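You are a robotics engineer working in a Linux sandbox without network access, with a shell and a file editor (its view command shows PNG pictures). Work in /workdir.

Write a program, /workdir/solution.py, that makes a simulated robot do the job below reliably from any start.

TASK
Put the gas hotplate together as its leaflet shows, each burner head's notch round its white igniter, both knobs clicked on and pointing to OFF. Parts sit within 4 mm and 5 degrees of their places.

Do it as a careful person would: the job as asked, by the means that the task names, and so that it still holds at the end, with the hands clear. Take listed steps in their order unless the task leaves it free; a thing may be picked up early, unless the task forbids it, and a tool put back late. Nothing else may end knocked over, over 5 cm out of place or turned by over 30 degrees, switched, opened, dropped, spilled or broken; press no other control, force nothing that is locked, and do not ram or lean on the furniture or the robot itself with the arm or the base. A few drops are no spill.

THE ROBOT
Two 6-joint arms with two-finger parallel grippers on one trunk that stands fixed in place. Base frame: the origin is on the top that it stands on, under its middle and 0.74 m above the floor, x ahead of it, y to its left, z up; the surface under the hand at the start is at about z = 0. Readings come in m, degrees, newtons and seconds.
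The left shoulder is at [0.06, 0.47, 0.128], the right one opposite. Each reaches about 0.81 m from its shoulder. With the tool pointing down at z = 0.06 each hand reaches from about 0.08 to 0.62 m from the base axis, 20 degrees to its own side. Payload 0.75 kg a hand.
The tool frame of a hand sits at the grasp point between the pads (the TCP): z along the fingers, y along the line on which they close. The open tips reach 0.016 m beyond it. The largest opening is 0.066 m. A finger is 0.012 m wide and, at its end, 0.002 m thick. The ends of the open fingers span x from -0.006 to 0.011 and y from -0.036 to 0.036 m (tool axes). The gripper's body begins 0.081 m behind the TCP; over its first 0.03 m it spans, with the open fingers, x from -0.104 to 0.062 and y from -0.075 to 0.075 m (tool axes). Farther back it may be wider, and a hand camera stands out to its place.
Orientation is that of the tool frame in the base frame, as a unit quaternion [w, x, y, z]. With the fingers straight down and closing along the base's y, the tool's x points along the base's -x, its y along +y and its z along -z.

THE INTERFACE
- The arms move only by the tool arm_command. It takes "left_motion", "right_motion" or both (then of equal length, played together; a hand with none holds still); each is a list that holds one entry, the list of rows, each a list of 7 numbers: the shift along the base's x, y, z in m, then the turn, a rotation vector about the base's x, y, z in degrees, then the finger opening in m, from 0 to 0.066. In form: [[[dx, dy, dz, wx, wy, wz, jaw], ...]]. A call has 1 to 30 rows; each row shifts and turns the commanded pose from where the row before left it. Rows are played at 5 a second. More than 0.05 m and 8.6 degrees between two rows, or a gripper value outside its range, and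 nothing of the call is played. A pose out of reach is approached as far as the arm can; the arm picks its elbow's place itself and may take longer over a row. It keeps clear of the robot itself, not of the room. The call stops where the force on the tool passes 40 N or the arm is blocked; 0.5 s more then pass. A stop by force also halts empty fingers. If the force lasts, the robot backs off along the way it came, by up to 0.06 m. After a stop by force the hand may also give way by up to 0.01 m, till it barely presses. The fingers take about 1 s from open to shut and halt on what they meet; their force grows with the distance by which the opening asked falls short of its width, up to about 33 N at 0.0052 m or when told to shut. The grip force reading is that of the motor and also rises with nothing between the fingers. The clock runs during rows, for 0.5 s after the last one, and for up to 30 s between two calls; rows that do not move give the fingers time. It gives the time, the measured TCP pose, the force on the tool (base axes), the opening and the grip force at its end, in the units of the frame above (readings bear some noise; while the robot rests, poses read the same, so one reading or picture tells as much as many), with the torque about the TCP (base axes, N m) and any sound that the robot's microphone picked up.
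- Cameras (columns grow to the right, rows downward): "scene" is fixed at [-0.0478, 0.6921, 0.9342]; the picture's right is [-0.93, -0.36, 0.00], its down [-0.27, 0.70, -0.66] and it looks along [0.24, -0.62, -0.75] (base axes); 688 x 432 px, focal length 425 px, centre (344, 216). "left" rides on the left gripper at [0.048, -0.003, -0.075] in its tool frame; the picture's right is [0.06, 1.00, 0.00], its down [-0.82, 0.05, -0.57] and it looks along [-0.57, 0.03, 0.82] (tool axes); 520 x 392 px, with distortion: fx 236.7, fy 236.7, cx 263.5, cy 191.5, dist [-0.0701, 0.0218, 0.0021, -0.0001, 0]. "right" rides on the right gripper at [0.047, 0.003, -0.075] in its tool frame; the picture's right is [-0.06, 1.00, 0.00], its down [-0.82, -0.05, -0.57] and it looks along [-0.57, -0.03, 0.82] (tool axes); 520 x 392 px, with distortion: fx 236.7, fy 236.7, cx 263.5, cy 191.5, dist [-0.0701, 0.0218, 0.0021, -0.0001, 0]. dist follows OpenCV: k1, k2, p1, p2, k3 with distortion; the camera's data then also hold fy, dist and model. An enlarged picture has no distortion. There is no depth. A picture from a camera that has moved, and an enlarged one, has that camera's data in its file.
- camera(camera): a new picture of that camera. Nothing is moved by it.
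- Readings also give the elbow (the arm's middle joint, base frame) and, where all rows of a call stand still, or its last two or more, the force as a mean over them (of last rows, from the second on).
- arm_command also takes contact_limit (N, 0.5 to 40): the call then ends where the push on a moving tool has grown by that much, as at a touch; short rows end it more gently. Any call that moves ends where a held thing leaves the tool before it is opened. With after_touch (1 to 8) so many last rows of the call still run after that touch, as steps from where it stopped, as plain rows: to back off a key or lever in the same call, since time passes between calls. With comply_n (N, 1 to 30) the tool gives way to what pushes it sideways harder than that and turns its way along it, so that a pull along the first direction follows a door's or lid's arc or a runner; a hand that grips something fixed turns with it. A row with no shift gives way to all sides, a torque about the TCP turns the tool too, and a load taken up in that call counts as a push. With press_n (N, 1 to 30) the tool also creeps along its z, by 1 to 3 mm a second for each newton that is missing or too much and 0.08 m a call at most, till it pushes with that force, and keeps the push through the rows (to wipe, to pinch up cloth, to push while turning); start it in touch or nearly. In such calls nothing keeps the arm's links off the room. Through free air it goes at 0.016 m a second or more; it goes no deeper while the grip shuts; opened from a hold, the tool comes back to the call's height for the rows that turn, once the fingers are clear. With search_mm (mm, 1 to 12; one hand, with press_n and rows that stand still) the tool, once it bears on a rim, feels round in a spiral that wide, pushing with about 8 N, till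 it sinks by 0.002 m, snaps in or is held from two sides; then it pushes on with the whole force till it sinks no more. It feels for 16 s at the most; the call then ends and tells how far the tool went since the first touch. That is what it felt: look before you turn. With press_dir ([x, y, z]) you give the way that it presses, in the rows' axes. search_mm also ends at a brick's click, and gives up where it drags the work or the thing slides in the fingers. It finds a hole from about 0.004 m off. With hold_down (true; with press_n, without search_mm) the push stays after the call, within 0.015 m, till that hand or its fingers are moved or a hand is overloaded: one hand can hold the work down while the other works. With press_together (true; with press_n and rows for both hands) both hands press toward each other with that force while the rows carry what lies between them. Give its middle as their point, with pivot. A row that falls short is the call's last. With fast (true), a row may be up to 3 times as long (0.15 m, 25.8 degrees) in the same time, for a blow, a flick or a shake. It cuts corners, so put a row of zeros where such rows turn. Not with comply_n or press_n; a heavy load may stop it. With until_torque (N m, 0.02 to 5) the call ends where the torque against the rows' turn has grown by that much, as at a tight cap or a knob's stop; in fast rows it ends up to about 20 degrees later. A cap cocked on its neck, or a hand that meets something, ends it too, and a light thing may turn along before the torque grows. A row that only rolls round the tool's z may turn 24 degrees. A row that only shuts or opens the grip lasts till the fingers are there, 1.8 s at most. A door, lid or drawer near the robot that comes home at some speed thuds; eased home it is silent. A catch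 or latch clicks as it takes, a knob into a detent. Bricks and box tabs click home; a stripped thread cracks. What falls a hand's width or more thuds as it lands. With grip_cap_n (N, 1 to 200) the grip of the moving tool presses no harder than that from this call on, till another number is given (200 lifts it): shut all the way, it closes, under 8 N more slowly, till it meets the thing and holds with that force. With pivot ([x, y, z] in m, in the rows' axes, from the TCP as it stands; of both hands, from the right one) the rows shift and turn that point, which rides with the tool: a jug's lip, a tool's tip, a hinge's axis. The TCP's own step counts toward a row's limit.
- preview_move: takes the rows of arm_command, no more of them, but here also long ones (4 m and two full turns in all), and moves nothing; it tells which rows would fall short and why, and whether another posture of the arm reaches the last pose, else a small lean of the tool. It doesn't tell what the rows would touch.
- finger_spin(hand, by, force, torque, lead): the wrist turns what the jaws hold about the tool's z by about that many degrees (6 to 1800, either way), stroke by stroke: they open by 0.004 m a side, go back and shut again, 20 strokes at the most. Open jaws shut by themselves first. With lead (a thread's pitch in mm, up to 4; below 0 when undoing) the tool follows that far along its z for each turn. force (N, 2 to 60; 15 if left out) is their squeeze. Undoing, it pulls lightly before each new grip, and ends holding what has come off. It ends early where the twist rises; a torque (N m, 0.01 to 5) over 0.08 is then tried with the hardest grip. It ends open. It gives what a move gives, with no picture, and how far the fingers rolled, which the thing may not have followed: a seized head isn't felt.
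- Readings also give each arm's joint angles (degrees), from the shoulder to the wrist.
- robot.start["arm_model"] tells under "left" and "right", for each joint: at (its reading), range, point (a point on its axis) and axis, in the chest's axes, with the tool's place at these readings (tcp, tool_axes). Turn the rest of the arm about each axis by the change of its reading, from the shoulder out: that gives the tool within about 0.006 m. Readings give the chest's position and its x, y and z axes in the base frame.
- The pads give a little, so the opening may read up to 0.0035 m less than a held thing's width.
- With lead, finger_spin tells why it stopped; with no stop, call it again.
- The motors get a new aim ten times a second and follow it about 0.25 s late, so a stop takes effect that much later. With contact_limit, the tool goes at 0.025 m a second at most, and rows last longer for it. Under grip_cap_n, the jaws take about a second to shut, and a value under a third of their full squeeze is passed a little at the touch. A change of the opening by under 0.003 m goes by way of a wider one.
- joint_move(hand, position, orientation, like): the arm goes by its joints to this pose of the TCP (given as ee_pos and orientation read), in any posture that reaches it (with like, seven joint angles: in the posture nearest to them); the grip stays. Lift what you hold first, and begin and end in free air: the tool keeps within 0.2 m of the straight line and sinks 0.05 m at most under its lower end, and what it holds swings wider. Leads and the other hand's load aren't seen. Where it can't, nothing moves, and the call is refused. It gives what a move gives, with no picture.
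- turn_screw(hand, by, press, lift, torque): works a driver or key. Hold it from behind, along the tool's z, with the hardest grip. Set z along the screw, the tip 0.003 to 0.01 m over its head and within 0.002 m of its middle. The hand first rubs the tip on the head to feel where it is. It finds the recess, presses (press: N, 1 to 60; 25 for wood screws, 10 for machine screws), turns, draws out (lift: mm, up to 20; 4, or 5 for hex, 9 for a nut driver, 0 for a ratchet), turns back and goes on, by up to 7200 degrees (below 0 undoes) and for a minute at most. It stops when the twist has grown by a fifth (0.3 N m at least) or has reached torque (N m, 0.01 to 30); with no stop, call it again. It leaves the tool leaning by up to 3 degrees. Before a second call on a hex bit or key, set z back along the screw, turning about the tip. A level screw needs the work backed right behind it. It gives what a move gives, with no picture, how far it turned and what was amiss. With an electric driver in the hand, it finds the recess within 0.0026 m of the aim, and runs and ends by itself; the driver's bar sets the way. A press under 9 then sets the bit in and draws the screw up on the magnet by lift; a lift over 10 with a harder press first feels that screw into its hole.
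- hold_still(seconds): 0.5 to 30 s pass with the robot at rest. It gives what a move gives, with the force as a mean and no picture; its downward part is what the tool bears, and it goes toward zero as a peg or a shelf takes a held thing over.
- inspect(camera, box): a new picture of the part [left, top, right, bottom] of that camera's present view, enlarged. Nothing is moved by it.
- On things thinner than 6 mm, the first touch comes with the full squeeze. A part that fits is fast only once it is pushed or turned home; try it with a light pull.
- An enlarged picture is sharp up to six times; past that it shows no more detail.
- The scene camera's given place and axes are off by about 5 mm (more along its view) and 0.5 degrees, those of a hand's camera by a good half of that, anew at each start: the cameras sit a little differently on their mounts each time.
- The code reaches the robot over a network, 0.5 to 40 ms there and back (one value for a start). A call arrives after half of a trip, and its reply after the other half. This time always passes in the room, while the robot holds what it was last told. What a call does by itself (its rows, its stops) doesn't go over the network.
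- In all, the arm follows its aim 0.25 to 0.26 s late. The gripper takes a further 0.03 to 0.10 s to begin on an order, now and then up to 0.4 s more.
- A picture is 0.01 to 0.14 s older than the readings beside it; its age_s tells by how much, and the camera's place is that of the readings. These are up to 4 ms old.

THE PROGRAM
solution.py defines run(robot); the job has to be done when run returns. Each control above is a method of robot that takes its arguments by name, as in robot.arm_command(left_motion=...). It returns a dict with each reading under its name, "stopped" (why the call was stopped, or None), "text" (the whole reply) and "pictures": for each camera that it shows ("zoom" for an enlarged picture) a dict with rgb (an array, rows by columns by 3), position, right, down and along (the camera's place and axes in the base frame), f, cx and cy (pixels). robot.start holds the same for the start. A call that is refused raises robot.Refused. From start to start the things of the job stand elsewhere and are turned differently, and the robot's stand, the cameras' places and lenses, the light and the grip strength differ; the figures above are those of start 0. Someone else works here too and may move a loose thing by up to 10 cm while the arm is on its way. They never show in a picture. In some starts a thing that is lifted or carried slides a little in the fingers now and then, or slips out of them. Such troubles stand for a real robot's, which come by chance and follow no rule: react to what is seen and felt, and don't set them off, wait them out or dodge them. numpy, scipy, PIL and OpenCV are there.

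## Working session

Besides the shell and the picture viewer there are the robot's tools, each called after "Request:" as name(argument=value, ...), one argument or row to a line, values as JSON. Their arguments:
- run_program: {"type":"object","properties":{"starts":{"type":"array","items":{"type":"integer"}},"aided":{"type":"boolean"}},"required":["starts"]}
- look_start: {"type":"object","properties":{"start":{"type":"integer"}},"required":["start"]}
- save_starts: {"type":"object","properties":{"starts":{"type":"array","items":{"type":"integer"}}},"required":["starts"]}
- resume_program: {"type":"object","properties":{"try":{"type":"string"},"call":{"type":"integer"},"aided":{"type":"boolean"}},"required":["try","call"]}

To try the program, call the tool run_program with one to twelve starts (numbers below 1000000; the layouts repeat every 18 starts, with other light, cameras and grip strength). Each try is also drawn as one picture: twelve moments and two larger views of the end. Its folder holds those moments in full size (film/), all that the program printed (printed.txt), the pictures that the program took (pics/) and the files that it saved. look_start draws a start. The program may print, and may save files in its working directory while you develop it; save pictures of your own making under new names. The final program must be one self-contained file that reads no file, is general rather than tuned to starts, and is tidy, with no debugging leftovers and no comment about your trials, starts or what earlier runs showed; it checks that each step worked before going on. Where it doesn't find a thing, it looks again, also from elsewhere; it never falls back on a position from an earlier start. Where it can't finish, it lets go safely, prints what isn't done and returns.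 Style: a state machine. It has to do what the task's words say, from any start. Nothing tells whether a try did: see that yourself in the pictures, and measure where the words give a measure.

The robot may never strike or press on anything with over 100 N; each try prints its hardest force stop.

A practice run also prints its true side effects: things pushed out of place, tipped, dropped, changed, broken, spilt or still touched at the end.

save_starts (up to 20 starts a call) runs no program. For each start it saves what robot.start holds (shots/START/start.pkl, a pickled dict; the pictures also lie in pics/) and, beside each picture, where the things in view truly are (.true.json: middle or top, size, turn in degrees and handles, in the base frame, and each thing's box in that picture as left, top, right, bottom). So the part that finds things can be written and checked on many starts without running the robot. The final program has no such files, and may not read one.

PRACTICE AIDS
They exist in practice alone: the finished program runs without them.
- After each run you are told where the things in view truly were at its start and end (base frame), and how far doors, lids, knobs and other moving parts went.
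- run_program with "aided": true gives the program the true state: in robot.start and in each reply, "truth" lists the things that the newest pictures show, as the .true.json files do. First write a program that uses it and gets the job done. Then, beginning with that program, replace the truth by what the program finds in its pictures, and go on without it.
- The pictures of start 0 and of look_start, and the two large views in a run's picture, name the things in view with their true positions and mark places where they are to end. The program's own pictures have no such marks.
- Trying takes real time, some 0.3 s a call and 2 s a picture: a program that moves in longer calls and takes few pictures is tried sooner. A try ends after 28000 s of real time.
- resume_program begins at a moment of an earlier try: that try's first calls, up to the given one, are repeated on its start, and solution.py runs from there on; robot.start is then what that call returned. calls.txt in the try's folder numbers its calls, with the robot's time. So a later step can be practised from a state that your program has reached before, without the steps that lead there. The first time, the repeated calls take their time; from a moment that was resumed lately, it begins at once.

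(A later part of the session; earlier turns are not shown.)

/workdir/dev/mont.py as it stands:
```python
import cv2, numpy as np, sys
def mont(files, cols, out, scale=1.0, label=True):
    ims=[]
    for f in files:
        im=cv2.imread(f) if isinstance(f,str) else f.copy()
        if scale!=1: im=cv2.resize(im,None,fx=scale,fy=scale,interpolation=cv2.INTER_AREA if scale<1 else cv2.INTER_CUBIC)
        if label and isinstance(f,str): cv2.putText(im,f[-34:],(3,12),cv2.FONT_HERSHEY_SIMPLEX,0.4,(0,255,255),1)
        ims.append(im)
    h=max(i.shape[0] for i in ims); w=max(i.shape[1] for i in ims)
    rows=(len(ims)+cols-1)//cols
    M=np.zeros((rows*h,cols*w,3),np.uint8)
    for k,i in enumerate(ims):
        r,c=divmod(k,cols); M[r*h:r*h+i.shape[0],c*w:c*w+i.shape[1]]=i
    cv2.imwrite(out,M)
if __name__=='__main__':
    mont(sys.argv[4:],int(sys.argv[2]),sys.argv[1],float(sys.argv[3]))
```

```bash
cd /workdir && diff dev/final_046.py solution.py | head -400
```

```text
6c6,7
< way of the worktop between the arms. The state machine is at the end.
---
> way of the worktop between the arms; a cap or head that has fallen upside down
> is turned back over. The state machine is at the end.
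8c9
< from dataclasses import dataclass
---
> from dataclasses import dataclass, replace
418a420,431
>     reverse: object = None    # the kind that it becomes by being turned over
> 
>     @property
>     def upright(self):
>         return self if self in LEAFLET_ORDER else self.reverse
> 
>     def give_reverse(self, edges, hold):
>         """Describes the part lying upside down by the edges that then show and a hold."""
>         shape = Shape(edges, lambda x, y, z: self.shape.solid(x, y, self.height - z),
>                       [hull * (1, 1, -1) + (0, 0, self.height) for hull in self.shape.hulls])
>         self.reverse = replace(self, shape=shape, plan=edges[:2], period=0, holds=[hold],
>                                marks=None, reverse=self)
427a441,442
> WRIST = np.vstack([block((-45, 0, 45), (-45, 0, 45), (-160, -200, -240)),
>                    block((-130, -90), (-30, 0, 30), (-85, -120, -155))])
452a468,471
> HEAD.give_reverse([circle(30, 20, 80), circle(9.55, 19, 50), circle(30, 11.2, 40)],
>                   Hold((0, 0, 10), 0, 60, 66, step=15))
> CAP.give_reverse([circle(22, 10, 90), circle(13.1, 15, 60), circle(14, 14, 40), circle(14, 10, 40)],
>                  Hold((0, 0, 3), 0, 44, 60, step=15))
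832c851
<     def _play(self, aims, rest=2):
---
>     def _play(self, aims, rest=2, **options):
843c862
<             reply = self.robot.arm_command(**motion)
---
>             reply = self.robot.arm_command(**motion, **options)
864a884,886
>     def limit_grip(self, newtons=200):
>         self._play([self.joints + self.lag], rest=4, grip_cap_n=newtons)
> 
951a974,986
>     def roll(self, way, radius):
>         """Tips a disc that stands on its rim over that way, letting it pivot in a light grip."""
>         try:
>             self.limit_grip(4)
>             for angle in np.radians(range(4, 50, 7)):
>                 step = radius * np.radians(7) * (np.cos(angle) * way - (0, 0, np.sin(angle)))
>                 lift = np.clip(0.4 * (self.force[2] - self.unloaded - 4), -1.2, 1.2)
>                 self.move(raised(pose(step) @ self.tool, lift))
>             self.grip = None
>             self.set_jaw(self.OPEN)
>         finally:
>             self.limit_grip()
> 
1124a1160,1166
> def measure_reversed(view, kind, fit, spread):
>     """The fit of a part lying the other way up, if that explains the view better; else None."""
>     other = measure(view, kind.reverse, fit.frame, 12, spread, turned=True)
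>     better = (other.support - 0.37) * other.count > (fit.support - 0.37) * fit.count
>     return other if better and other.support > 0.65 else None
> 
> 
1178a1221
>     seatings: int = 0
1197a1241
>         self.lost = set()    # kinds of which a part has been lost, and may have turned over
1435c1479,1480
<         return [kind for kind in LEAFLET_ORDER if sum(p.kind is kind for p in self.parts) < 2]
---
>         return [kind for kind in LEAFLET_ORDER
>                 if sum(part.kind.upright is kind for part in self.parts) < 2]
1450c1495
<         if any(part.kind is kind and norm(part.frame[:3, 3] - frame[:3, 3]) < kind.height
---
>         if any(part.kind.upright is kind and norm(part.frame[:3, 3] - frame[:3, 3]) < kind.height
1461c1506
<                       if hinted is not kind or norm(place[:2] - frame[:2, 3]) > 60]
---
>                       if hinted is not kind.upright or norm(place[:2] - frame[:2, 3]) > 60]
1467c1512,1513
<             self.hints.insert(0, (part.kind, place))
---
>             self.hints.insert(0, (part.kind.upright, place))
>             self.lost.add(part.kind.upright)
1474,1475c1520,1522
<         for kind in (PAN, GRATE, KNOB, HEAD, CAP):
<             if kind not in self.lacking():
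---
>         overturned = [kind.reverse for kind in (HEAD, CAP) if kind in self.lost]
>         for kind in (PAN, GRATE, KNOB, HEAD, CAP, *overturned):
>             if kind.upright not in self.lacking():
1479c1526
<                 if kind not in self.lacking() or self.taken(kind, guess):
---
>                 if kind.upright not in self.lacking() or self.taken(kind, guess):
1501c1548,1549
<         fits = [fit for fit in fits if fit.support > 0.5 and self.rests(kind, fit.frame, within=7)]
---
>         slack = max(kind.radius / 8, 5)
>         fits = [fit for fit in fits if fit.support > 0.5 and self.rests(kind, fit.frame, slack + 2)]
1506c1554
<             if believable(close, kind, fit) and self.rests(kind, fit.frame, within=5):
---
>             if believable(close, kind, fit) and self.rests(kind, fit.frame, slack):
1601a1650
> SWING = 98       # degrees through which a hand can swing a part close over the worktop
1705c1754
<     """The four roomiest places on the worktop that these arms all reach."""
---
>     """The roomiest places on the worktop that these arms all reach."""
1708a1758
>     ample, count, spacing = (45, 4, 22) if part.kind is part.kind.upright else (130, 14, 45)
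1718c1768
<                 rated.append((min(clear, 45) - max(stretch - 490, 0) / 6 - away / 500, spot))
---
>                 rated.append((min(clear, ample) - max(stretch - 490, 0) / 6 - away / 500, spot))
1721c1771,1773
<         if len(chosen) < 4 and all(norm(spot[:2, 3] - other[:2, 3]) > 22 for other in chosen):
---
>         if len(chosen) == count:
>             break
>         if all(norm(spot[:2, 3] - other[:2, 3]) > spacing for other in chosen):
1743a1796,1820
> def plan_turning(bench, part):
>     """An errand that takes an overturned part at a slant and stands it on its rim, or None."""
>     arm, kind, hold = bench.nearest_arms(part.frame[:3, 3])[0], part.kind, part.kind.holds[0]
>     slanted = pose((-3, 0, 0)) @ hold.tool(0, lean=40)
>     ways = [pose(rot=turn(z=angle)) for angle in range(0, 360, hold.step)]
> 
>     def cost(frame):
>         """As for any hold, but the wrist hangs low, and must stay bent so as not to flip."""
>         tool = frame @ slanted
>         cramped = awkwardness(bench, arm, part, tool, arm.OPEN)
>         if np.isinf(cramped) or bench.clearance(apply(tool, WRIST), part) < 20:
>             return np.inf
>         bend = arm.posture(tool)[4]
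>         return cramped + 100 / bend if bend > 25 else np.inf
> 
>     way = min(ways, key=lambda way: cost(part.frame @ way))
>     taking = cost(part.frame @ way)
>     on_rim = pose((kind.radius, 0, kind.radius), turn(y=-SWING)) @ pose((0, 0, -kind.height / 2))
>     rolled = pose((-kind.radius, 0, 0)) @ on_rim
>     places = [spot @ turned for spot in free_spots(bench, part, [arm]) for turned in ways]
>     return easiest(Errand(part, arm, hold, way @ slanted, place @ on_rim @ inv(way), 0,
>                           taking + max(cost(place @ on_rim), cost(place @ rolled)))
>                    for place in places)
> 
> 
1756c1833
<             if part.kind in later and part.frame[2, 3] > PLATE_HEIGHT / 2:
---
>             if part.kind.upright in later and part.frame[2, 3] > PLATE_HEIGHT / 2:
1758a1836,1839
>     for part in bench.parts:
>         if part.kind is kind.reverse:
>             yield plan_turning(bench, part) if part.lies_flat else None
>             yield plan_moving(bench, part)
1784c1865
< MOST_ERRANDS = 60
---
> MOST_ERRANDS = 40
1796a1878
>     TURN_OVER = auto()
1909c1991,1997
<             fit = measure(view, kind, part.frame, reach, LYING if flat else LOOSE, reach > 10)
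---
>             spread = LYING if flat else LOOSE
>             fit = measure(view, kind, part.frame, reach, spread, reach > 10)
>             if kind.reverse and kind.upright in bench.lost:
>                 other = measure_reversed(view, kind, fit, spread)
>                 if other:
>                     part.kind, part.frame = kind.reverse, other.frame
>                     return State.CHOOSE
1942c2030,2032
<         return State.ALIGN if errand.burner else State.PUT_DOWN
---
>         if errand.burner:
>             return State.ALIGN
>         return State.TURN_OVER if tilt_of(errand.target) > 45 else State.PUT_DOWN
1954a2045,2055
>     def turn_over(self):
>         """Stands an overturned part on its rim and tips it on over; it is then looked for anew."""
>         errand = self.errand
>         arm, part = errand.arm, errand.part
>         arm.approach(raised(errand.goal(), 8), within=1.5)
>         arm.lower(raised(errand.goal(), -7), push=3, steer_to=10)
>         arm.roll(unit(errand.target[:3, 2] * (1, 1, 0)), part.kind.radius)
>         arm.rise(35)
>         self.bench.forget(part, errand.target[:3, 3])
>         return State.SURVEY
> 
2033a2135,2138
>         part.seatings += bool(errand.burner)
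>         if part.seatings > 1 and not kind.period:    # glare can make a round part seem tipped
>             level = measure_seated(view, kind, errand.target)[0]
>             fit = level if level.support > fit.support - 0.1 else fit
```

Request:
run_program(
  starts=[600,601,602,603,604,605,606,607,608,609,610,611],
)

```text
start 600: the program ran to its end; ended at 1702 s after 1311 calls; force stops 0; side effects: none; picture: runs/050_start600/film.png
truly, at the start (base frame, m): drip pan middle [0.578, 0.313, 0.01], turned 43.0 degrees; burner head middle [0.553, 0.459, 0.01], turned 112.0 degrees; burner cap middle [0.215, 0.478, 0.008], turned 83.0 degrees; small grate middle [0.439, -0.297, 0.021], turned -82.0 degrees; drip pan middle [0.2, 0.315, 0.01], turned -134.0 degrees; burner head middle [0.342, 0.402, 0.01], turned 50.0 degrees; burner cap middle [0.542, -0.5, 0.008], turned 5.0 degrees; small grate middle [0.252, -0.342, 0.021], turned 92.0 degrees; red knob middle [0.59, -0.372, 0.014], turned 19.0 degrees; red knob middle [0.311, -0.525, 0.014], turned 155.0 degrees; gas hotplate middle [0.348, -0.015, 0.039], turned -90.0 degrees; hotplate leaflet middle [0.636, -0.002, 0.133], turned -89.0 degrees
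truly, at the end (base frame, m): drip pan middle [0.37, -0.103, 0.063], turned -34.0 degrees; burner head middle [0.37, 0.074, 0.072], turned -91.0 degrees; burner cap middle [0.37, 0.074, 0.084], turned 38.0 degrees; small grate middle [0.37, -0.103, 0.078], turned 0.0 degrees; drip pan middle [0.371, 0.073, 0.063], turned -131.0 degrees; burner head middle [0.369, -0.103, 0.072], turned -92.0 degrees; burner cap middle [0.368, -0.103, 0.084], turned 47.0 degrees; small grate middle [0.369, 0.074, 0.078], turned 180.0 degrees; red knob middle [0.262, 0.073, 0.08], turned -90.0 degrees; red knob middle [0.262, -0.103, 0.08], turned -90.0 degrees; coffee filter ring middle [0.355, -0.845, 0.013], turned -90.0 degrees; linen tray middle [0.375, 0.87, 0.023], turned 0.0 degrees; coffee basket middle [0.405, -0.965, 0.023], turned -90.0 degrees
APPROACH: the drip pan is not where it was

start 601: the program ran to its end; ended at 1686 s after 1298 calls; force stops 0; side effects: none; picture: runs/050_start601/film.png
truly, at the start (base frame, m): drip pan middle [0.47, 0.383, 0.01], turned -87.0 degrees; burner head middle [0.462, 0.544, 0.01], turned -65.0 degrees; burner cap middle [0.226, 0.468, 0.008], turned -105.0 degrees; small grate middle [0.364, -0.237, 0.021], turned 85.0 degrees; drip pan middle [0.069, 0.188, 0.01], turned -1.0 degrees; burner head middle [0.186, 0.563, 0.01], turned -24.0 degrees; burner cap middle [0.225, -0.468, 0.008], turned 140.0 degrees; small grate middle [0.187, -0.261, 0.021], turned 170.0 degrees; red knob middle [0.408, -0.393, 0.014], turned 128.0 degrees; red knob middle [0.477, -0.389, 0.014], turned -47.0 degrees; gas hotplate middle [0.298, 0.035, 0.039], turned -90.0 degrees; hotplate leaflet middle [0.559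, -0.034, 0.133], turned -89.0 degrees
truly, at the end (base frame, m): drip pan middle [0.321, -0.054, 0.063], turned 133.0 degrees; burner head middle [0.32, 0.124, 0.072], turned -90.0 degrees; burner cap middle [0.321, 0.123, 0.084], turned -164.0 degrees; small grate middle [0.319, 0.124, 0.078], turned -180.0 degrees; drip pan middle [0.321, 0.124, 0.063], turned 41.0 degrees; burner head middle [0.32, -0.053, 0.072], turned -89.0 degrees; burner cap middle [0.321, -0.052, 0.084], turned -164.0 degrees; small grate middle [0.319, -0.053, 0.078], turned -180.0 degrees; red knob middle [0.212, 0.123, 0.08], turned -90.0 degrees; red knob middle [0.212, -0.053, 0.08], turned -90.0 degrees; coffee filter ring middle [0.305, -0.795, 0.013], turned -90.0 degrees; coffee basket middle [0.355, -0.915, 0.023], turned -90.0 degrees; linen tray middle [0.325, 0.92, 0.023], turned 0.0 degrees

start 602: the program ran to its end; ended at 1700 s after 1301 calls; force stops 0; side effects: none; picture: runs/050_start602/film.png
truly, at the start (base frame, m): drip pan middle [0.359, 0.375, 0.01], turned -84.0 degrees; burner head middle [0.501, 0.357, 0.01], turned -66.0 degrees; burner cap middle [0.2, 0.474, 0.008], turned 123.0 degrees; small grate middle [0.534, -0.296, 0.021], turned -20.0 degrees; drip pan middle [0.031, 0.267, 0.01], turned 178.0 degrees; burner head middle [0.331, 0.544, 0.01], turned -29.0 degrees; burner cap middle [0.336, -0.287, 0.008], turned 53.0 degrees; small grate middle [0.093, -0.282, 0.021], turned 124.0 degrees; red knob middle [0.251, -0.448, 0.014], turned 136.0 degrees; red knob middle [0.398, -0.39, 0.014], turned -118.0 degrees; gas hotplate middle [0.298, 0.035, 0.039], turned -90.0 degrees; hotplate leaflet middle [0.583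, 0.041, 0.133], turned -92.0 degrees; coffee filter ring middle [0.305, -0.795, 0.013], turned -90.0 degrees
truly, at the end (base frame, m): drip pan middle [0.321, 0.123, 0.063], turned -116.0 degrees; burner head middle [0.321, 0.123, 0.072], turned -88.0 degrees; burner cap middle [0.322, 0.123, 0.084], turned 65.0 degrees; small grate middle [0.319, -0.054, 0.078], turned 0.0 degrees; drip pan middle [0.32, -0.054, 0.063], turned -88.0 degrees; burner head middle [0.32, -0.052, 0.072], turned -91.0 degrees; burner cap middle [0.32, -0.052, 0.084], turned 83.0 degrees; small grate middle [0.319, 0.122, 0.078], turned 90.0 degrees; red knob middle [0.212, 0.123, 0.08], turned -90.0 degrees; red knob middle [0.212, -0.053, 0.08], turned -90.0 degrees; coffee filter ring middle [0.305, -0.795, 0.013], turned -90.0 degrees; coffee basket middle [0.355, -0.915, 0.023], turned -90.0 degrees; linen tray middle [0.325, 0.92, 0.023], turned 0.0 degrees; pump stem middle [0.235, -0.985, 0.08], turned -90.0 degrees
APPROACH: the burner head is not where it was

start 603: the program ran to its end; ended at 1632 s after 1260 calls; force stops 0; side effects: none; picture: runs/050_start603/film.png
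truly, at the start (base frame, m): drip pan middle [0.434, 0.264, 0.01], turned -105.0 degrees; burner head middle [0.409, 0.437, 0.01], turned 40.0 degrees; burner cap middle [0.117, 0.092, 0.008], turned -153.0 degrees; small grate middle [0.546, -0.394, 0.021], turned -44.0 degrees; drip pan middle [0.263, 0.233, 0.01], turned 111.0 degrees; burner head middle [0.239, 0.438, 0.01], turned -54.0 degrees; burner cap middle [0.339, -0.503, 0.008], turned -125.0 degrees; small grate middle [0.328, -0.352, 0.021], turned -97.0 degrees; red knob middle [0.269, -0.606, 0.014], turned 21.0 degrees; red knob middle [0.189, -0.402, 0.014], turned 149.0 degrees; gas hotplate middle [0.348, -0.065, 0.039], turned -90.0 degrees; hotplate leaflet middle [0.629, -0.027, 0.133], turned -87.0 degrees
truly, at the end (base frame, m): drip pan middle [0.371, -0.153, 0.063], turned -60.0 degrees; burner head middle [0.37, 0.023, 0.072], turned -90.0 degrees; burner cap middle [0.37, 0.023, 0.084], turned -168.0 degrees; small grate middle [0.369, 0.022, 0.078], turned 0.0 degrees; drip pan middle [0.37, 0.024, 0.063], turned 49.0 degrees; burner cap middle [0.37, -0.152, 0.084], turned -20.0 degrees; small grate middle [0.369, -0.154, 0.078], turned -90.0 degrees; red knob middle [0.262, -0.153, 0.08], turned -90.0 degrees; red knob middle [0.262, 0.023, 0.08], turned -90.0 degrees; linen tray middle [0.375, 0.82, 0.023], turned 0.0 degrees; coffee filter ring middle [0.355, -0.895, 0.013], turned -90.0 degrees

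start 604: the program ran to its end; ended at 1852 s after 1387 calls; force stops 0; side effects: none; picture: runs/050_start604/film.png
truly, at the start (base frame, m): drip pan middle [0.434, 0.31, 0.01], turned -88.0 degrees; burner head middle [0.638, 0.353, 0.01], turned -120.0 degrees; burner cap middle [0.309, 0.469, 0.008], turned 167.0 degrees; small grate middle [0.44, -0.304, 0.021], turned 159.0 degrees; drip pan middle [0.128, 0.242, 0.01], turned 109.0 degrees; burner head middle [0.43, 0.476, 0.01], turned -132.0 degrees; burner cap middle [0.296, -0.509, 0.008], turned 53.0 degrees; small grate middle [0.141, -0.206, 0.021], turned 88.0 degrees; red knob middle [0.609, -0.325, 0.014], turned -89.0 degrees; red knob middle [0.291, -0.402, 0.014], turned -59.0 degrees; gas hotplate middle [0.349, -0.015, 0.039], turned -90.0 degrees; hotplate leaflet middle [0.632, 0.043, 0.133], turned -86.0 degrees
truly, at the end (base frame, m): drip pan middle [0.37, 0.072, 0.063], turned -94.0 degrees; burner head middle [0.37, -0.102, 0.072], turned -90.0 degrees; burner cap middle [0.37, 0.073, 0.084], turned 123.0 degrees; small grate middle [0.37, -0.104, 0.078], turned 180.0 degrees; drip pan middle [0.371, -0.103, 0.063], turned -146.0 degrees; burner head middle [0.37, 0.074, 0.072], turned -87.0 degrees; burner cap middle [0.37, -0.102, 0.084], turned 112.0 degrees; small grate middle [0.369, 0.074, 0.078], turned 90.0 degrees; red knob middle [0.262, 0.073, 0.08], turned -90.0 degrees; red knob middle [0.262, -0.103, 0.08], turned -90.0 degrees; coffee filter ring middle [0.355, -0.845, 0.013], turned -90.0 degrees; linen tray middle [0.375, 0.87, 0.023], turned 0.0 degrees; coffee basket middle [0.405, -0.965, 0.023], turned -90.0 degrees
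CARRY: stopped in row 24 (right hand): the held thing left the tool; the commanded pose is now the measured one
CARRY: stopped in row 16 (right hand): the held thing left the tool; the commanded pose is now the measured one

start 605: the program ran to its end; ended at 1669 s after 1254 calls; force stops 0; side effects: none; picture: runs/050_start605/film.png
truly, at the start (base frame, m): drip pan middle [0.393, 0.312, 0.01], turned -111.0 degrees; burner head middle [0.565, 0.33, 0.01], turned -7.0 degrees; burner cap middle [0.525, 0.432, 0.008], turned 67.0 degrees; small grate middle [0.47, -0.306, 0.021], turned 152.0 degrees; drip pan middle [0.077, 0.241, 0.01], turned -106.0 degrees; burner head middle [0.438, 0.539, 0.01], turned -169.0 degrees; burner cap middle [0.437, -0.488, 0.008], turned -74.0 degrees; small grate middle [0.145, -0.257, 0.021], turned -179.0 degrees; red knob middle [0.335, -0.447, 0.014], turned 178.0 degrees; red knob middle [0.203, -0.409, 0.014], turned -56.0 degrees; gas hotplate middle [0.348, 0.035, 0.039], turned -90.0 degrees; hotplate leaflet middle [0.618, 0.037, 0.133], turned -93.0 degrees
truly, at the end (base frame, m): drip pan middle [0.368, 0.121, 0.063], turned -146.0 degrees; burner head middle [0.37, -0.053, 0.072], turned -88.0 degrees; burner cap middle [0.368, 0.123, 0.084], turned 23.0 degrees; small grate middle [0.37, 0.124, 0.078], turned 90.0 degrees; drip pan middle [0.369, -0.053, 0.063], turned -4.0 degrees; burner head middle [0.369, 0.123, 0.072], turned -91.0 degrees; burner cap middle [0.37, -0.054, 0.084], turned -14.0 degrees; small grate middle [0.369, -0.054, 0.078], turned 180.0 degrees; red knob middle [0.262, -0.053, 0.08], turned -90.0 degrees; red knob middle [0.262, 0.123, 0.08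], turned -90.0 degrees; coffee filter ring middle [0.355, -0.795, 0.013], turned -90.0 degrees; coffee basket middle [0.405, -0.915, 0.023], turned -90.0 degrees; linen tray middle [0.375, 0.92, 0.023], turned 0.0 degrees; pump stem middle [0.285, -0.985, 0.08], turned -90.0 degrees

start 606: the program ran to its end; ended at 1694 s after 1325 calls; force stops 0; side effects: none; picture: runs/050_start606/film.png
truly, at the start (base frame, m): drip pan middle [0.422, 0.252, 0.01], turned -87.0 degrees; burner head middle [0.585, 0.422, 0.01], turned -115.0 degrees; burner cap middle [0.31, 0.3, 0.008], turned 152.0 degrees; small grate middle [0.414, -0.355, 0.021], turned -88.0 degrees; drip pan middle [0.306, 0.47, 0.01], turned 90.0 degrees; burner head middle [0.479, 0.494, 0.01], turned 16.0 degrees; burner cap middle [0.245, -0.486, 0.008], turned -102.0 degrees; small grate middle [0.238, -0.336, 0.021], turned -171.0 degrees; red knob middle [0.468, -0.495, 0.014], turned -19.0 degrees; red knob middle [0.333, -0.471, 0.014], turned -164.0 degrees; gas hotplate middle [0.349, -0.015, 0.039], turned -90.0 degrees; hotplate leaflet middle [0.63, 0.106, 0.133], turned -87.0 degrees
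truly, at the end (base frame, m): drip pan middle [0.369, -0.103, 0.063], turned -79.0 degrees; burner head middle [0.37, -0.102, 0.072], turned -90.0 degrees; burner cap middle [0.371, 0.072, 0.084], turned 138.0 degrees; small grate middle [0.369, -0.104, 0.078], turned -90.0 degrees; drip pan middle [0.372, 0.074, 0.063], turned 27.0 degrees; burner head middle [0.37, 0.073, 0.072], turned -90.0 degrees; burner cap middle [0.37, -0.101, 0.084], turned -25.0 degrees; small grate middle [0.369, 0.074, 0.078], turned -180.0 degrees; red knob middle [0.262, -0.103, 0.08], turned -90.0 degrees; red knob middle [0.262, 0.073, 0.08], turned -90.0 degrees; coffee filter ring middle [0.355, -0.845, 0.013], turned -90.0 degrees; linen tray middle [0.375, 0.87, 0.023], turned 0.0 degrees; coffee basket middle [0.405, -0.965, 0.023], turned -90.0 degrees
CARRY: stopped in row 7 (left hand): the held thing left the tool; the commanded pose is now the measured one
PUT_DOWN: stopped in row 1 (right hand): the held thing left the tool; the commanded pose is now the measured one

start 607: the program ran to its end; ended at 1702 s after 1290 calls; force stops 0; side effects: none; picture: runs/050_start607/film.png
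truly, at the start (base frame, m): drip pan middle [0.384, 0.325, 0.01], turned -64.0 degrees; burner head middle [0.242, 0.351, 0.01], turned -129.0 degrees; burner cap middle [0.422, 0.534, 0.008], turned -43.0 degrees; small grate middle [0.469, -0.352, 0.021], turned 6.0 degrees; drip pan middle [0.626, 0.289, 0.01], turned 147.0 degrees; burner head middle [0.332, 0.513, 0.01], turned -176.0 degrees; burner cap middle [0.592, -0.34, 0.008], turned -178.0 degrees; small grate middle [0.233, -0.366, 0.021], turned 80.0 degrees; red knob middle [0.399, -0.47, 0.014], turned 168.0 degrees; red knob middle [0.418, -0.548, 0.014], turned 119.0 degrees; gas hotplate middle [0.348, -0.015, 0.039], turned -90.0 degrees; hotplate leaflet middle [0.61, -0.04, 0.133], turned -96.0 degrees
truly, at the end (base frame, m): drip pan middle [0.37, 0.073, 0.063], turned -84.0 degrees; burner head middle [0.37, -0.103, 0.072], turned -90.0 degrees; burner cap middle [0.371, 0.073, 0.084], turned -103.0 degrees; small grate middle [0.369, 0.074, 0.078], turned -90.0 degrees; drip pan middle [0.369, -0.101, 0.063], turned 79.0 degrees; burner head middle [0.37, 0.073, 0.072], turned -90.0 degrees; burner cap middle [0.371, -0.103, 0.084], turned -118.0 degrees; small grate middle [0.369, -0.104, 0.078], turned -180.0 degrees; red knob middle [0.262, 0.073, 0.08], turned -90.0 degrees; red knob middle [0.262, -0.103, 0.08], turned -90.0 degrees; coffee filter ring middle [0.355, -0.845, 0.013], turned -90.0 degrees; linen tray middle [0.375, 0.87, 0.023], turned 0.0 degrees; coffee basket middle [0.405, -0.965, 0.023], turned -90.0 degrees

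start 608: the program ran to its end; ended at 1582 s after 1241 calls; force stops 0; side effects: none; picture: runs/050_start608/film.png
truly, at the start (base frame, m): drip pan middle [0.401, 0.331, 0.01], turned -84.0 degrees; burner head middle [0.536, 0.392, 0.01], turned -163.0 degrees; burner cap middle [0.061, 0.259, 0.008], turned 165.0 degrees; small grate middle [0.412, -0.277, 0.021], turned -89.0 degrees; drip pan middle [0.251, 0.361, 0.01], turned -104.0 degrees; burner head middle [0.435, 0.464, 0.01], turned 40.0 degrees; burner cap middle [0.541, -0.41, 0.008], turned -39.0 degrees; small grate middle [0.222, -0.303, 0.021], turned -98.0 degrees; red knob middle [0.254, -0.48, 0.014], turned -101.0 degrees; red knob middle [0.435, -0.408, 0.014], turned -46.0 degrees; gas hotplate middle [0.298, 0.035, 0.039], turned -90.0 degrees; hotplate leaflet middle [0.579, 0.022, 0.133], turned -89.0 degrees
truly, at the end (base frame, m): drip pan middle [0.32, -0.055, 0.063], turned -57.0 degrees; burner head middle [0.32, -0.052, 0.072], turned -91.0 degrees; burner cap middle [0.321, 0.123, 0.084], turned -151.0 degrees; small grate middle [0.319, 0.124, 0.078], turned 0.0 degrees; drip pan middle [0.319, 0.123, 0.063], turned -116.0 degrees; burner head middle [0.32, 0.123, 0.072], turned -90.0 degrees; burner cap middle [0.321, -0.052, 0.084], turned 6.0 degrees; small grate middle [0.319, -0.054, 0.078], turned -90.0 degrees; red knob middle [0.212, -0.053, 0.08], turned -90.0 degrees; red knob middle [0.212, 0.123, 0.08], turned -91.0 degrees; coffee filter ring middle [0.305, -0.795, 0.013], turned -90.0 degrees; coffee basket middle [0.355, -0.915, 0.023], turned -90.0 degrees; linen tray middle [0.325, 0.92, 0.023], turned 0.0 degrees; pump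 stem middle [0.235, -0.985, 0.08], turned -90.0 degrees

start 609: the program ran to its end; ended at 1679 s after 1288 calls; force stops 0; side effects: none; picture: runs/050_start609/film.png
truly, at the start (base frame, m): drip pan middle [0.458, 0.263, 0.01], turned -82.0 degrees; burner head middle [0.536, 0.395, 0.01], turned 40.0 degrees; burner cap middle [0.23, 0.462, 0.008], turned -51.0 degrees; small grate middle [0.535, -0.378, 0.021], turned 168.0 degrees; drip pan middle [0.288, 0.336, 0.01], turned 109.0 degrees; burner head middle [0.431, 0.424, 0.01], turned -57.0 degrees; burner cap middle [0.402, -0.277, 0.008], turned 19.0 degrees; small grate middle [0.231, -0.361, 0.021], turned 12.0 degrees; red knob middle [0.238, -0.495, 0.014], turned 106.0 degrees; red knob middle [0.381, -0.436, 0.014], turned -130.0 degrees; gas hotplate middle [0.349, -0.015, 0.039], turned -90.0 degrees; hotplate leaflet middle [0.608, -0.057, 0.133], turned -89.0 degrees
truly, at the end (base frame, m): drip pan middle [0.371, -0.102, 0.063], turned -68.0 degrees; burner head middle [0.37, 0.073, 0.072], turned -90.0 degrees; burner cap middle [0.369, 0.072, 0.084], turned -98.0 degrees; small grate middle [0.369, 0.074, 0.078], turned -180.0 degrees; drip pan middle [0.372, 0.073, 0.063], turned 60.0 degrees; burner head middle [0.371, -0.103, 0.072], turned -90.0 degrees; burner cap middle [0.372, -0.102, 0.084], turned -11.0 degrees; small grate middle [0.369, -0.104, 0.078], turned 90.0 degrees; red knob middle [0.262, 0.073, 0.08], turned -90.0 degrees; red knob middle [0.262, -0.103, 0.08], turned -90.0 degrees; coffee filter ring middle [0.355, -0.845, 0.013], turned -90.0 degrees; linen tray middle [0.375, 0.87, 0.023], turned 0.0 degrees; coffee basket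 middle [0.405, -0.965, 0.023], turned -90.0 degrees

start 610: the program ran to its end; ended at 1628 s after 1267 calls; force stops 0; side effects: none; picture: runs/050_start610/film.png
truly, at the start (base frame, m): drip pan middle [0.44, 0.385, 0.01], turned 177.0 degrees; burner head middle [0.323, 0.35, 0.01], turned 85.0 degrees; burner cap middle [0.334, 0.512, 0.008], turned -154.0 degrees; small grate middle [0.48, -0.326, 0.021], turned -86.0 degrees; drip pan middle [0.15, 0.305, 0.01], turned -74.0 degrees; burner head middle [0.457, 0.521, 0.01], turned -18.0 degrees; burner cap middle [0.498, -0.452, 0.008], turned -60.0 degrees; small grate middle [0.259, -0.303, 0.021], turned -108.0 degrees; red knob middle [0.373, -0.481, 0.014], turned 75.0 degrees; red knob middle [0.573, -0.53, 0.014], turned -46.0 degrees; gas hotplate middle [0.349, -0.015, 0.039], turned -90.0 degrees; hotplate leaflet middle [0.587, 0.071, 0.133], turned -90.0 degrees
truly, at the end (base frame, m): drip pan middle [0.369, -0.103, 0.063], turned 175.0 degrees; burner head middle [0.37, 0.073, 0.072], turned -91.0 degrees; burner cap middle [0.37, 0.072, 0.084], turned 131.0 degrees; small grate middle [0.369, 0.074, 0.078], turned -90.0 degrees; drip pan middle [0.371, 0.073, 0.063], turned -75.0 degrees; burner head middle [0.371, -0.103, 0.072], turned -91.0 degrees; burner cap middle [0.372, -0.102, 0.084], turned 55.0 degrees; small grate middle [0.369, -0.104, 0.078], turned -90.0 degrees; red knob middle [0.262, -0.103, 0.08], turned -90.0 degrees; red knob middle [0.262, 0.073, 0.08], turned -90.0 degrees; coffee filter ring middle [0.355, -0.845, 0.013], turned -90.0 degrees; linen tray middle [0.375, 0.87, 0.023], turned 0.0 degrees; coffee basket middle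 [0.405, -0.965, 0.023], turned -90.0 degrees

start 611: the program ran to its end; ended at 1639 s after 1257 calls; force stops 0; side effects: none; picture: runs/050_start611/film.png
truly, at the start (base frame, m): drip pan middle [0.46, 0.339, 0.01], turned -76.0 degrees; burner head middle [0.666, 0.382, 0.01], turned 69.0 degrees; burner cap middle [0.278, 0.474, 0.008], turned 168.0 degrees; small grate middle [0.497, -0.304, 0.021], turned -160.0 degrees; drip pan middle [0.187, 0.338, 0.01], turned 15.0 degrees; burner head middle [0.367, 0.483, 0.01], turned 111.0 degrees; burner cap middle [0.379, -0.442, 0.008], turned -125.0 degrees; small grate middle [0.153, -0.244, 0.021], turned 3.0 degrees; red knob middle [0.503, -0.116, 0.014], turned -92.0 degrees; red knob middle [0.21, -0.407, 0.014], turned 75.0 degrees; coffee filter ring middle [0.355, -0.795, 0.013], turned -90.0 degrees; coffee basket middle [0.405, -0.915, 0.023], turned -90.0 degrees; gas hotplate middle [0.348, 0.035, 0.039], turned -90.0 degrees
truly, at the end (base frame, m): drip pan middle [0.369, -0.052, 0.063], turned -26.0 degrees; burner head middle [0.37, -0.052, 0.072], turned -91.0 degrees; burner cap middle [0.37, 0.125, 0.084], turned 124.0 degrees; small grate middle [0.37, -0.052, 0.078], turned -180.0 degrees; drip pan middle [0.369, 0.124, 0.063], turned 0.0 degrees; burner head middle [0.37, 0.124, 0.072], turned -90.0 degrees; burner cap middle [0.37, -0.051, 0.084], turned -64.0 degrees; small grate middle [0.37, 0.123, 0.078], turned 90.0 degrees; red knob middle [0.262, -0.053, 0.08], turned -90.0 degrees; red knob middle [0.262, 0.123, 0.08], turned -90.0 degrees; coffee filter ring middle [0.355, -0.795, 0.013], turned -90.0 degrees; coffee basket middle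 [0.405, -0.915, 0.023], turned -90.0 degrees; linen tray middle [0.375, 0.92, 0.023], turned 0.0 degrees; pump stem middle [0.285, -0.985, 0.08], turned -90.0 degrees
```

View /workdir/runs/050_start603/film.png

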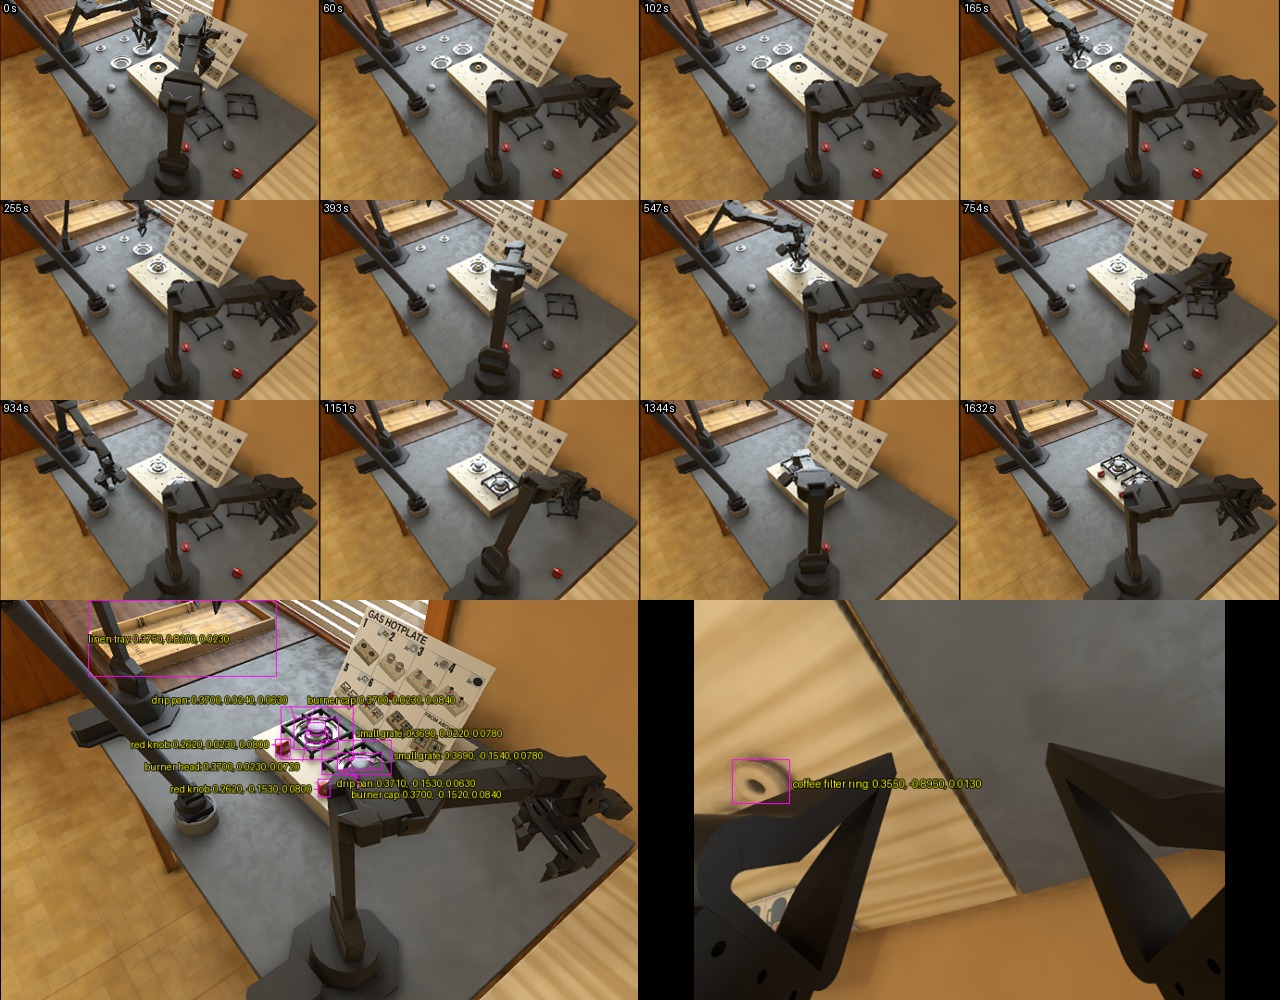

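```bash
cd /workdir && cat runs/050_start603/printed.txt; ls runs/050_start603 runs/050_start603/film; ls runs/050_start603/pics | grep -c png; ls runs/050_start603/pics | tail -20; cat dev/knobmeasure.py; cat dev/strip.py
```

```text
runs/050_start603:
calls.txt
film
film.png
pics
printed.txt
solution.py

runs/050_start603/film:
00_0s.png
01_60s.png
02_102s.png
03_165s.png
04_255s.png
05_393s.png
06_547s.png
07_754s.png
08_934s.png
09_1151s.png
10_1344s.png
11_1632s.png
335
957_zoom.json
957_zoom.png
988_zoom.json
988_zoom.png
989_zoom.json
989_zoom.png
990_zoom.json
990_zoom.png
993_zoom.json
993_zoom.png
994_zoom.json
994_zoom.png
995_zoom.json
995_zoom.png
996_zoom.json
996_zoom.png
997_zoom.json
997_zoom.png
999_zoom.json
999_zoom.png
"""knobmeasure.py RUNDIR Px Py burner : fits hotplate and knob in the run's last hand pictures."""
import sys, glob, json, os, importlib.util, cv2, numpy as np
spec=importlib.util.spec_from_file_location('S','/workdir/dev/final_046.py'); S=importlib.util.module_from_spec(spec); sys.modules['S']=S; spec.loader.exec_module(S)
run,px,py,b=sys.argv[1],float(sys.argv[2]),float(sys.argv[3]),int(sys.argv[4])
fs=sorted(glob.glob(run+'/pics/*_zoom.png'),key=lambda f:int(os.path.basename(f).split('_')[0]))[-37:]
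groups={}
for f in fs:
    j=json.load(open(f[:-4]+'.json')); j['rgb']=cv2.imread(f)[:,:,::-1]
    if j['rgb'].shape[1]!=520: continue
    groups.setdefault(tuple(np.round(j['position'],3)),[]).append((f,S.View(j,S.camera_frame(j))))
plate=S.pose((px,py,64))
seats={(k,s):S.pose((k.seat[0],s*88,k.seat[1])) for k in S.LEAFLET_ORDER for s in (1,-1)}
whole=S.joined(S.PLATE,[(k.shape,p) for (k,s),p in seats.items() if k is not S.KNOB])
bare=S.joined(S.PLATE,[(k.shape,p) for (k,s),p in seats.items()],False)
for key,g in groups.items():
    views=[v for _,v in g]
    fits=[]
    for tw in (-6,-3,0,3,6):
        st=views[0].slide(whole,plate@S.pose(rot=S.turn(z=tw)),45)[0]
        fits.append(S.Fit(views[:1],whole,st,(20,20,20,6,6,6),slack=5))
    p=max(fits,key=lambda f:f.support)
    p=S.Fit(views[:3],bare,p.frame,(3,3,3,1,1,1),slack=1)
    out=[]
    for k,v in zip(reversed(S.LEAFLET_ORDER),views[1:]):
        seat=p.frame@seats[k,b]
        if not v.free(v.project(seat[:3,3][None]))[0]: continue
        fit,marked=S.measure_seated(v,k,seat)
        d=S.inv(seat)@fit.frame
        out.append(f"{k.name} {np.round(d[:3,3],1)} yaw {S.yaw_of(d):.1f}{'*' if marked else ''} sup {fit.support:.2f}")
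    if out: print(os.path.basename(g[0][0]),f'plate sup {p.support:.2f} |',' | '.join(out))
import sys,glob,os
sys.path.insert(0,'/workdir/dev')
from mont import mont
run,a,b,step=sys.argv[1],int(sys.argv[2]),int(sys.argv[3]),int(sys.argv[4])
fs=sorted(glob.glob(f'/workdir/runs/{run}/pics/*_zoom.png'),key=lambda f:int(os.path.basename(f).split('_')[0]))
fs=[f for f in fs if a<=int(os.path.basename(f).split('_')[0])<=b][::step]
import cv2
ims=[]
for f in fs:
    im=cv2.resize(cv2.imread(f),(260,196),interpolation=cv2.INTER_AREA)
    cv2.putText(im,os.path.basename(f)[:-9],(3,14),cv2.FONT_HERSHEY_SIMPLEX,0.5,(0,255,255),1); ims.append(im)
mont(ims,7,sys.argv[5] if len(sys.argv)>5 else '/workdir/pics/m1.png'); print(len(fs))
```

```bash
cd /workdir/dev && python3 knobmeasure.py ../runs/050_start603 370 -65 -1; ls ../runs/050_start603/pics/*_zoom.png | xargs -n1 basename | sort -n | tail -30 | tr '\n' ' '; python3 strip.py 050_start603 1190 1260 1
```

```text
1278_zoom.png plate sup 0.51 | grate [ 0.1 -2.   0.3] yaw 0.1 sup 0.84
1293_zoom.png plate sup 0.63 | grate [ 0.3 -0.5  0.6] yaw 0.4 sup 0.51
1302_zoom.png plate sup 0.70 | knob [-0.2 -0.1 -0.1] yaw 0.3* sup 0.91 | grate [-0.6 -1.3  0.2] yaw 0.0 sup 0.75 | burner cap [-0.6  0.1  0.1] yaw 0.0 sup 0.91 | burner head [ 0.3  0.7 -1.7] yaw 0.2* sup 0.27 | drip pan [ 1.1 -0.1 -0.6] yaw 0.0 sup 0.66
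1309_zoom.png plate sup 0.50 | knob [-0.2 -0.3  0. ] yaw 0.7* sup 0.59 | grate [-0.3 -1.3 -0.3] yaw -0.1 sup 0.80 | burner cap [ 0.   1.4 -0.4] yaw 0.1 sup 0.82 | burner head [ 0.1  0.5 -0.3] yaw 1.1* sup 0.26 | drip pan [ 1.1 -0.  -0.3] yaw -0.0 sup 0.65
1317_zoom.png plate sup 0.58 | knob [-0.4  0.1 -0.3] yaw -0.0* sup 0.78 | grate [-0.4 -1.  -0.2] yaw 0.0 sup 0.76 | burner cap [ 0.3 -0.1  0.2] yaw 0.0 sup 0.91 | burner head [ 0.   0.4 -0.4] yaw 0.9* sup 0.32 | drip pan [ 1.  -0.1 -0.4] yaw -0.0 sup 0.68
1286_zoom.png 1287_zoom.png 1288_zoom.png 1289_zoom.png 1290_zoom.png 1293_zoom.png 1294_zoom.png 1295_zoom.png 1296_zoom.png 1297_zoom.png 1298_zoom.png 1302_zoom.png 1303_zoom.png 1304_zoom.png 1305_zoom.png 1306_zoom.png 1307_zoom.png 1309_zoom.png 1310_zoom.png 1311_zoom.png 1312_zoom.png 1313_zoom.png 1314_zoom.png 1317_zoom.png 1318_zoom.png 1319_zoom.png 1320_zoom.png 1321_zoom.png 1322_zoom.png 1323_zoom.png 10
```

View /workdir/pics/m1.png

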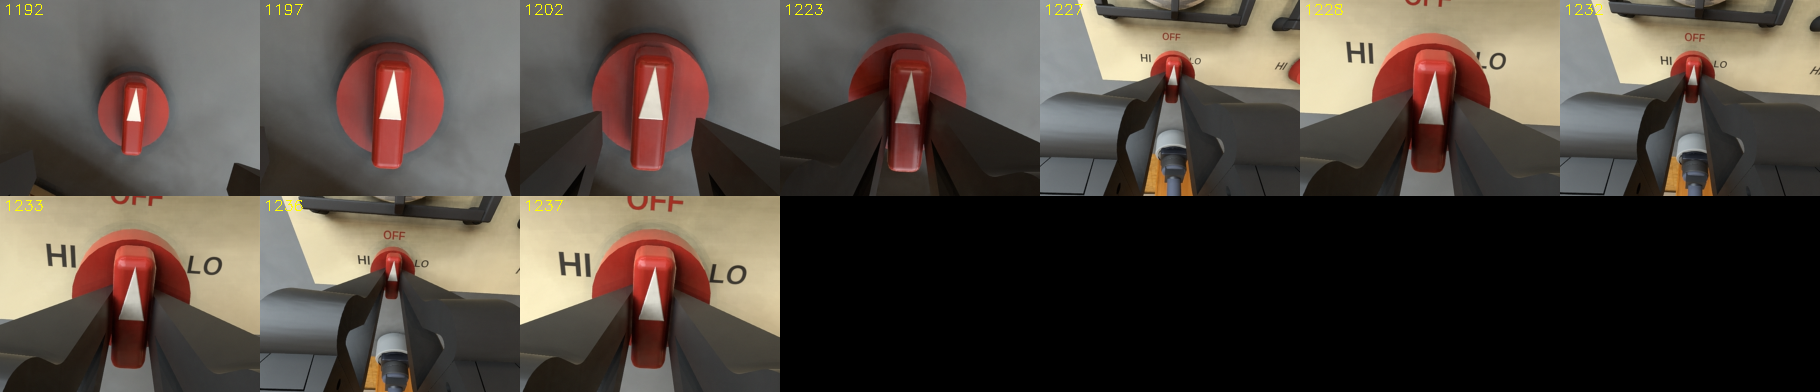

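```bash
cd /workdir && python3 - <<'E'
import cv2,numpy as np
r='runs/050_start603/pics/%d_zoom.png'
ims=[cv2.resize(cv2.imread(r%i),(520,392)) for i in (1302,1306,1313,1317,1321,1322)]
cv2.imwrite('pics/m2.png',np.vstack([np.hstack(ims[:3]),np.hstack(ims[3:])]))
E
for s in 600 601 602 603 604 605 606 607 608 609 610 611; do echo -n "$s: "; grep -c -i "click" runs/050_start$s/calls.txt | tr '\n' ' '; grep -c -i "thud" runs/050_start$s/calls.txt; done; head -5 runs/050_start604/calls.txt; grep -n -i "left the tool" runs/050_start60[46]/calls.txt | head
```

```text
600: 0 0
601: 0 0
602: 0 0
603: 0 0
604: 0 0
605: 0 0
606: 0 0
607: 0 0
608: 0 0
609: 0 0
610: 0 0
611: 0 0
1 4.6 s arm_command
2 9.7 s arm_command
3 9.8 s inspect
4 11.3 s inspect
5 11.4 s inspect
```

View /workdir/pics/m2.png

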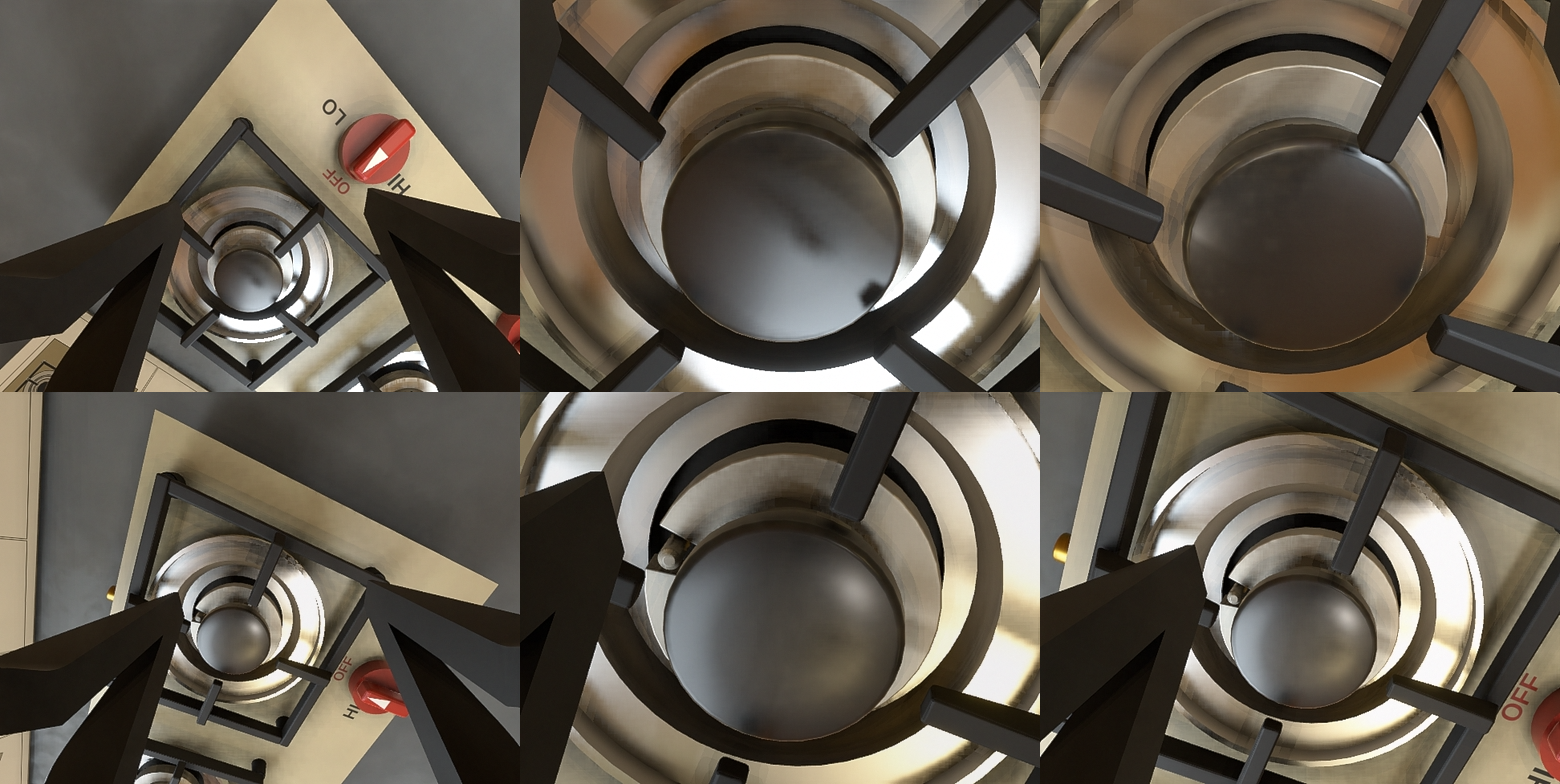

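```bash
cd /workdir
cmp solution.py dev/final_050.py
```

```text
(no output)
```

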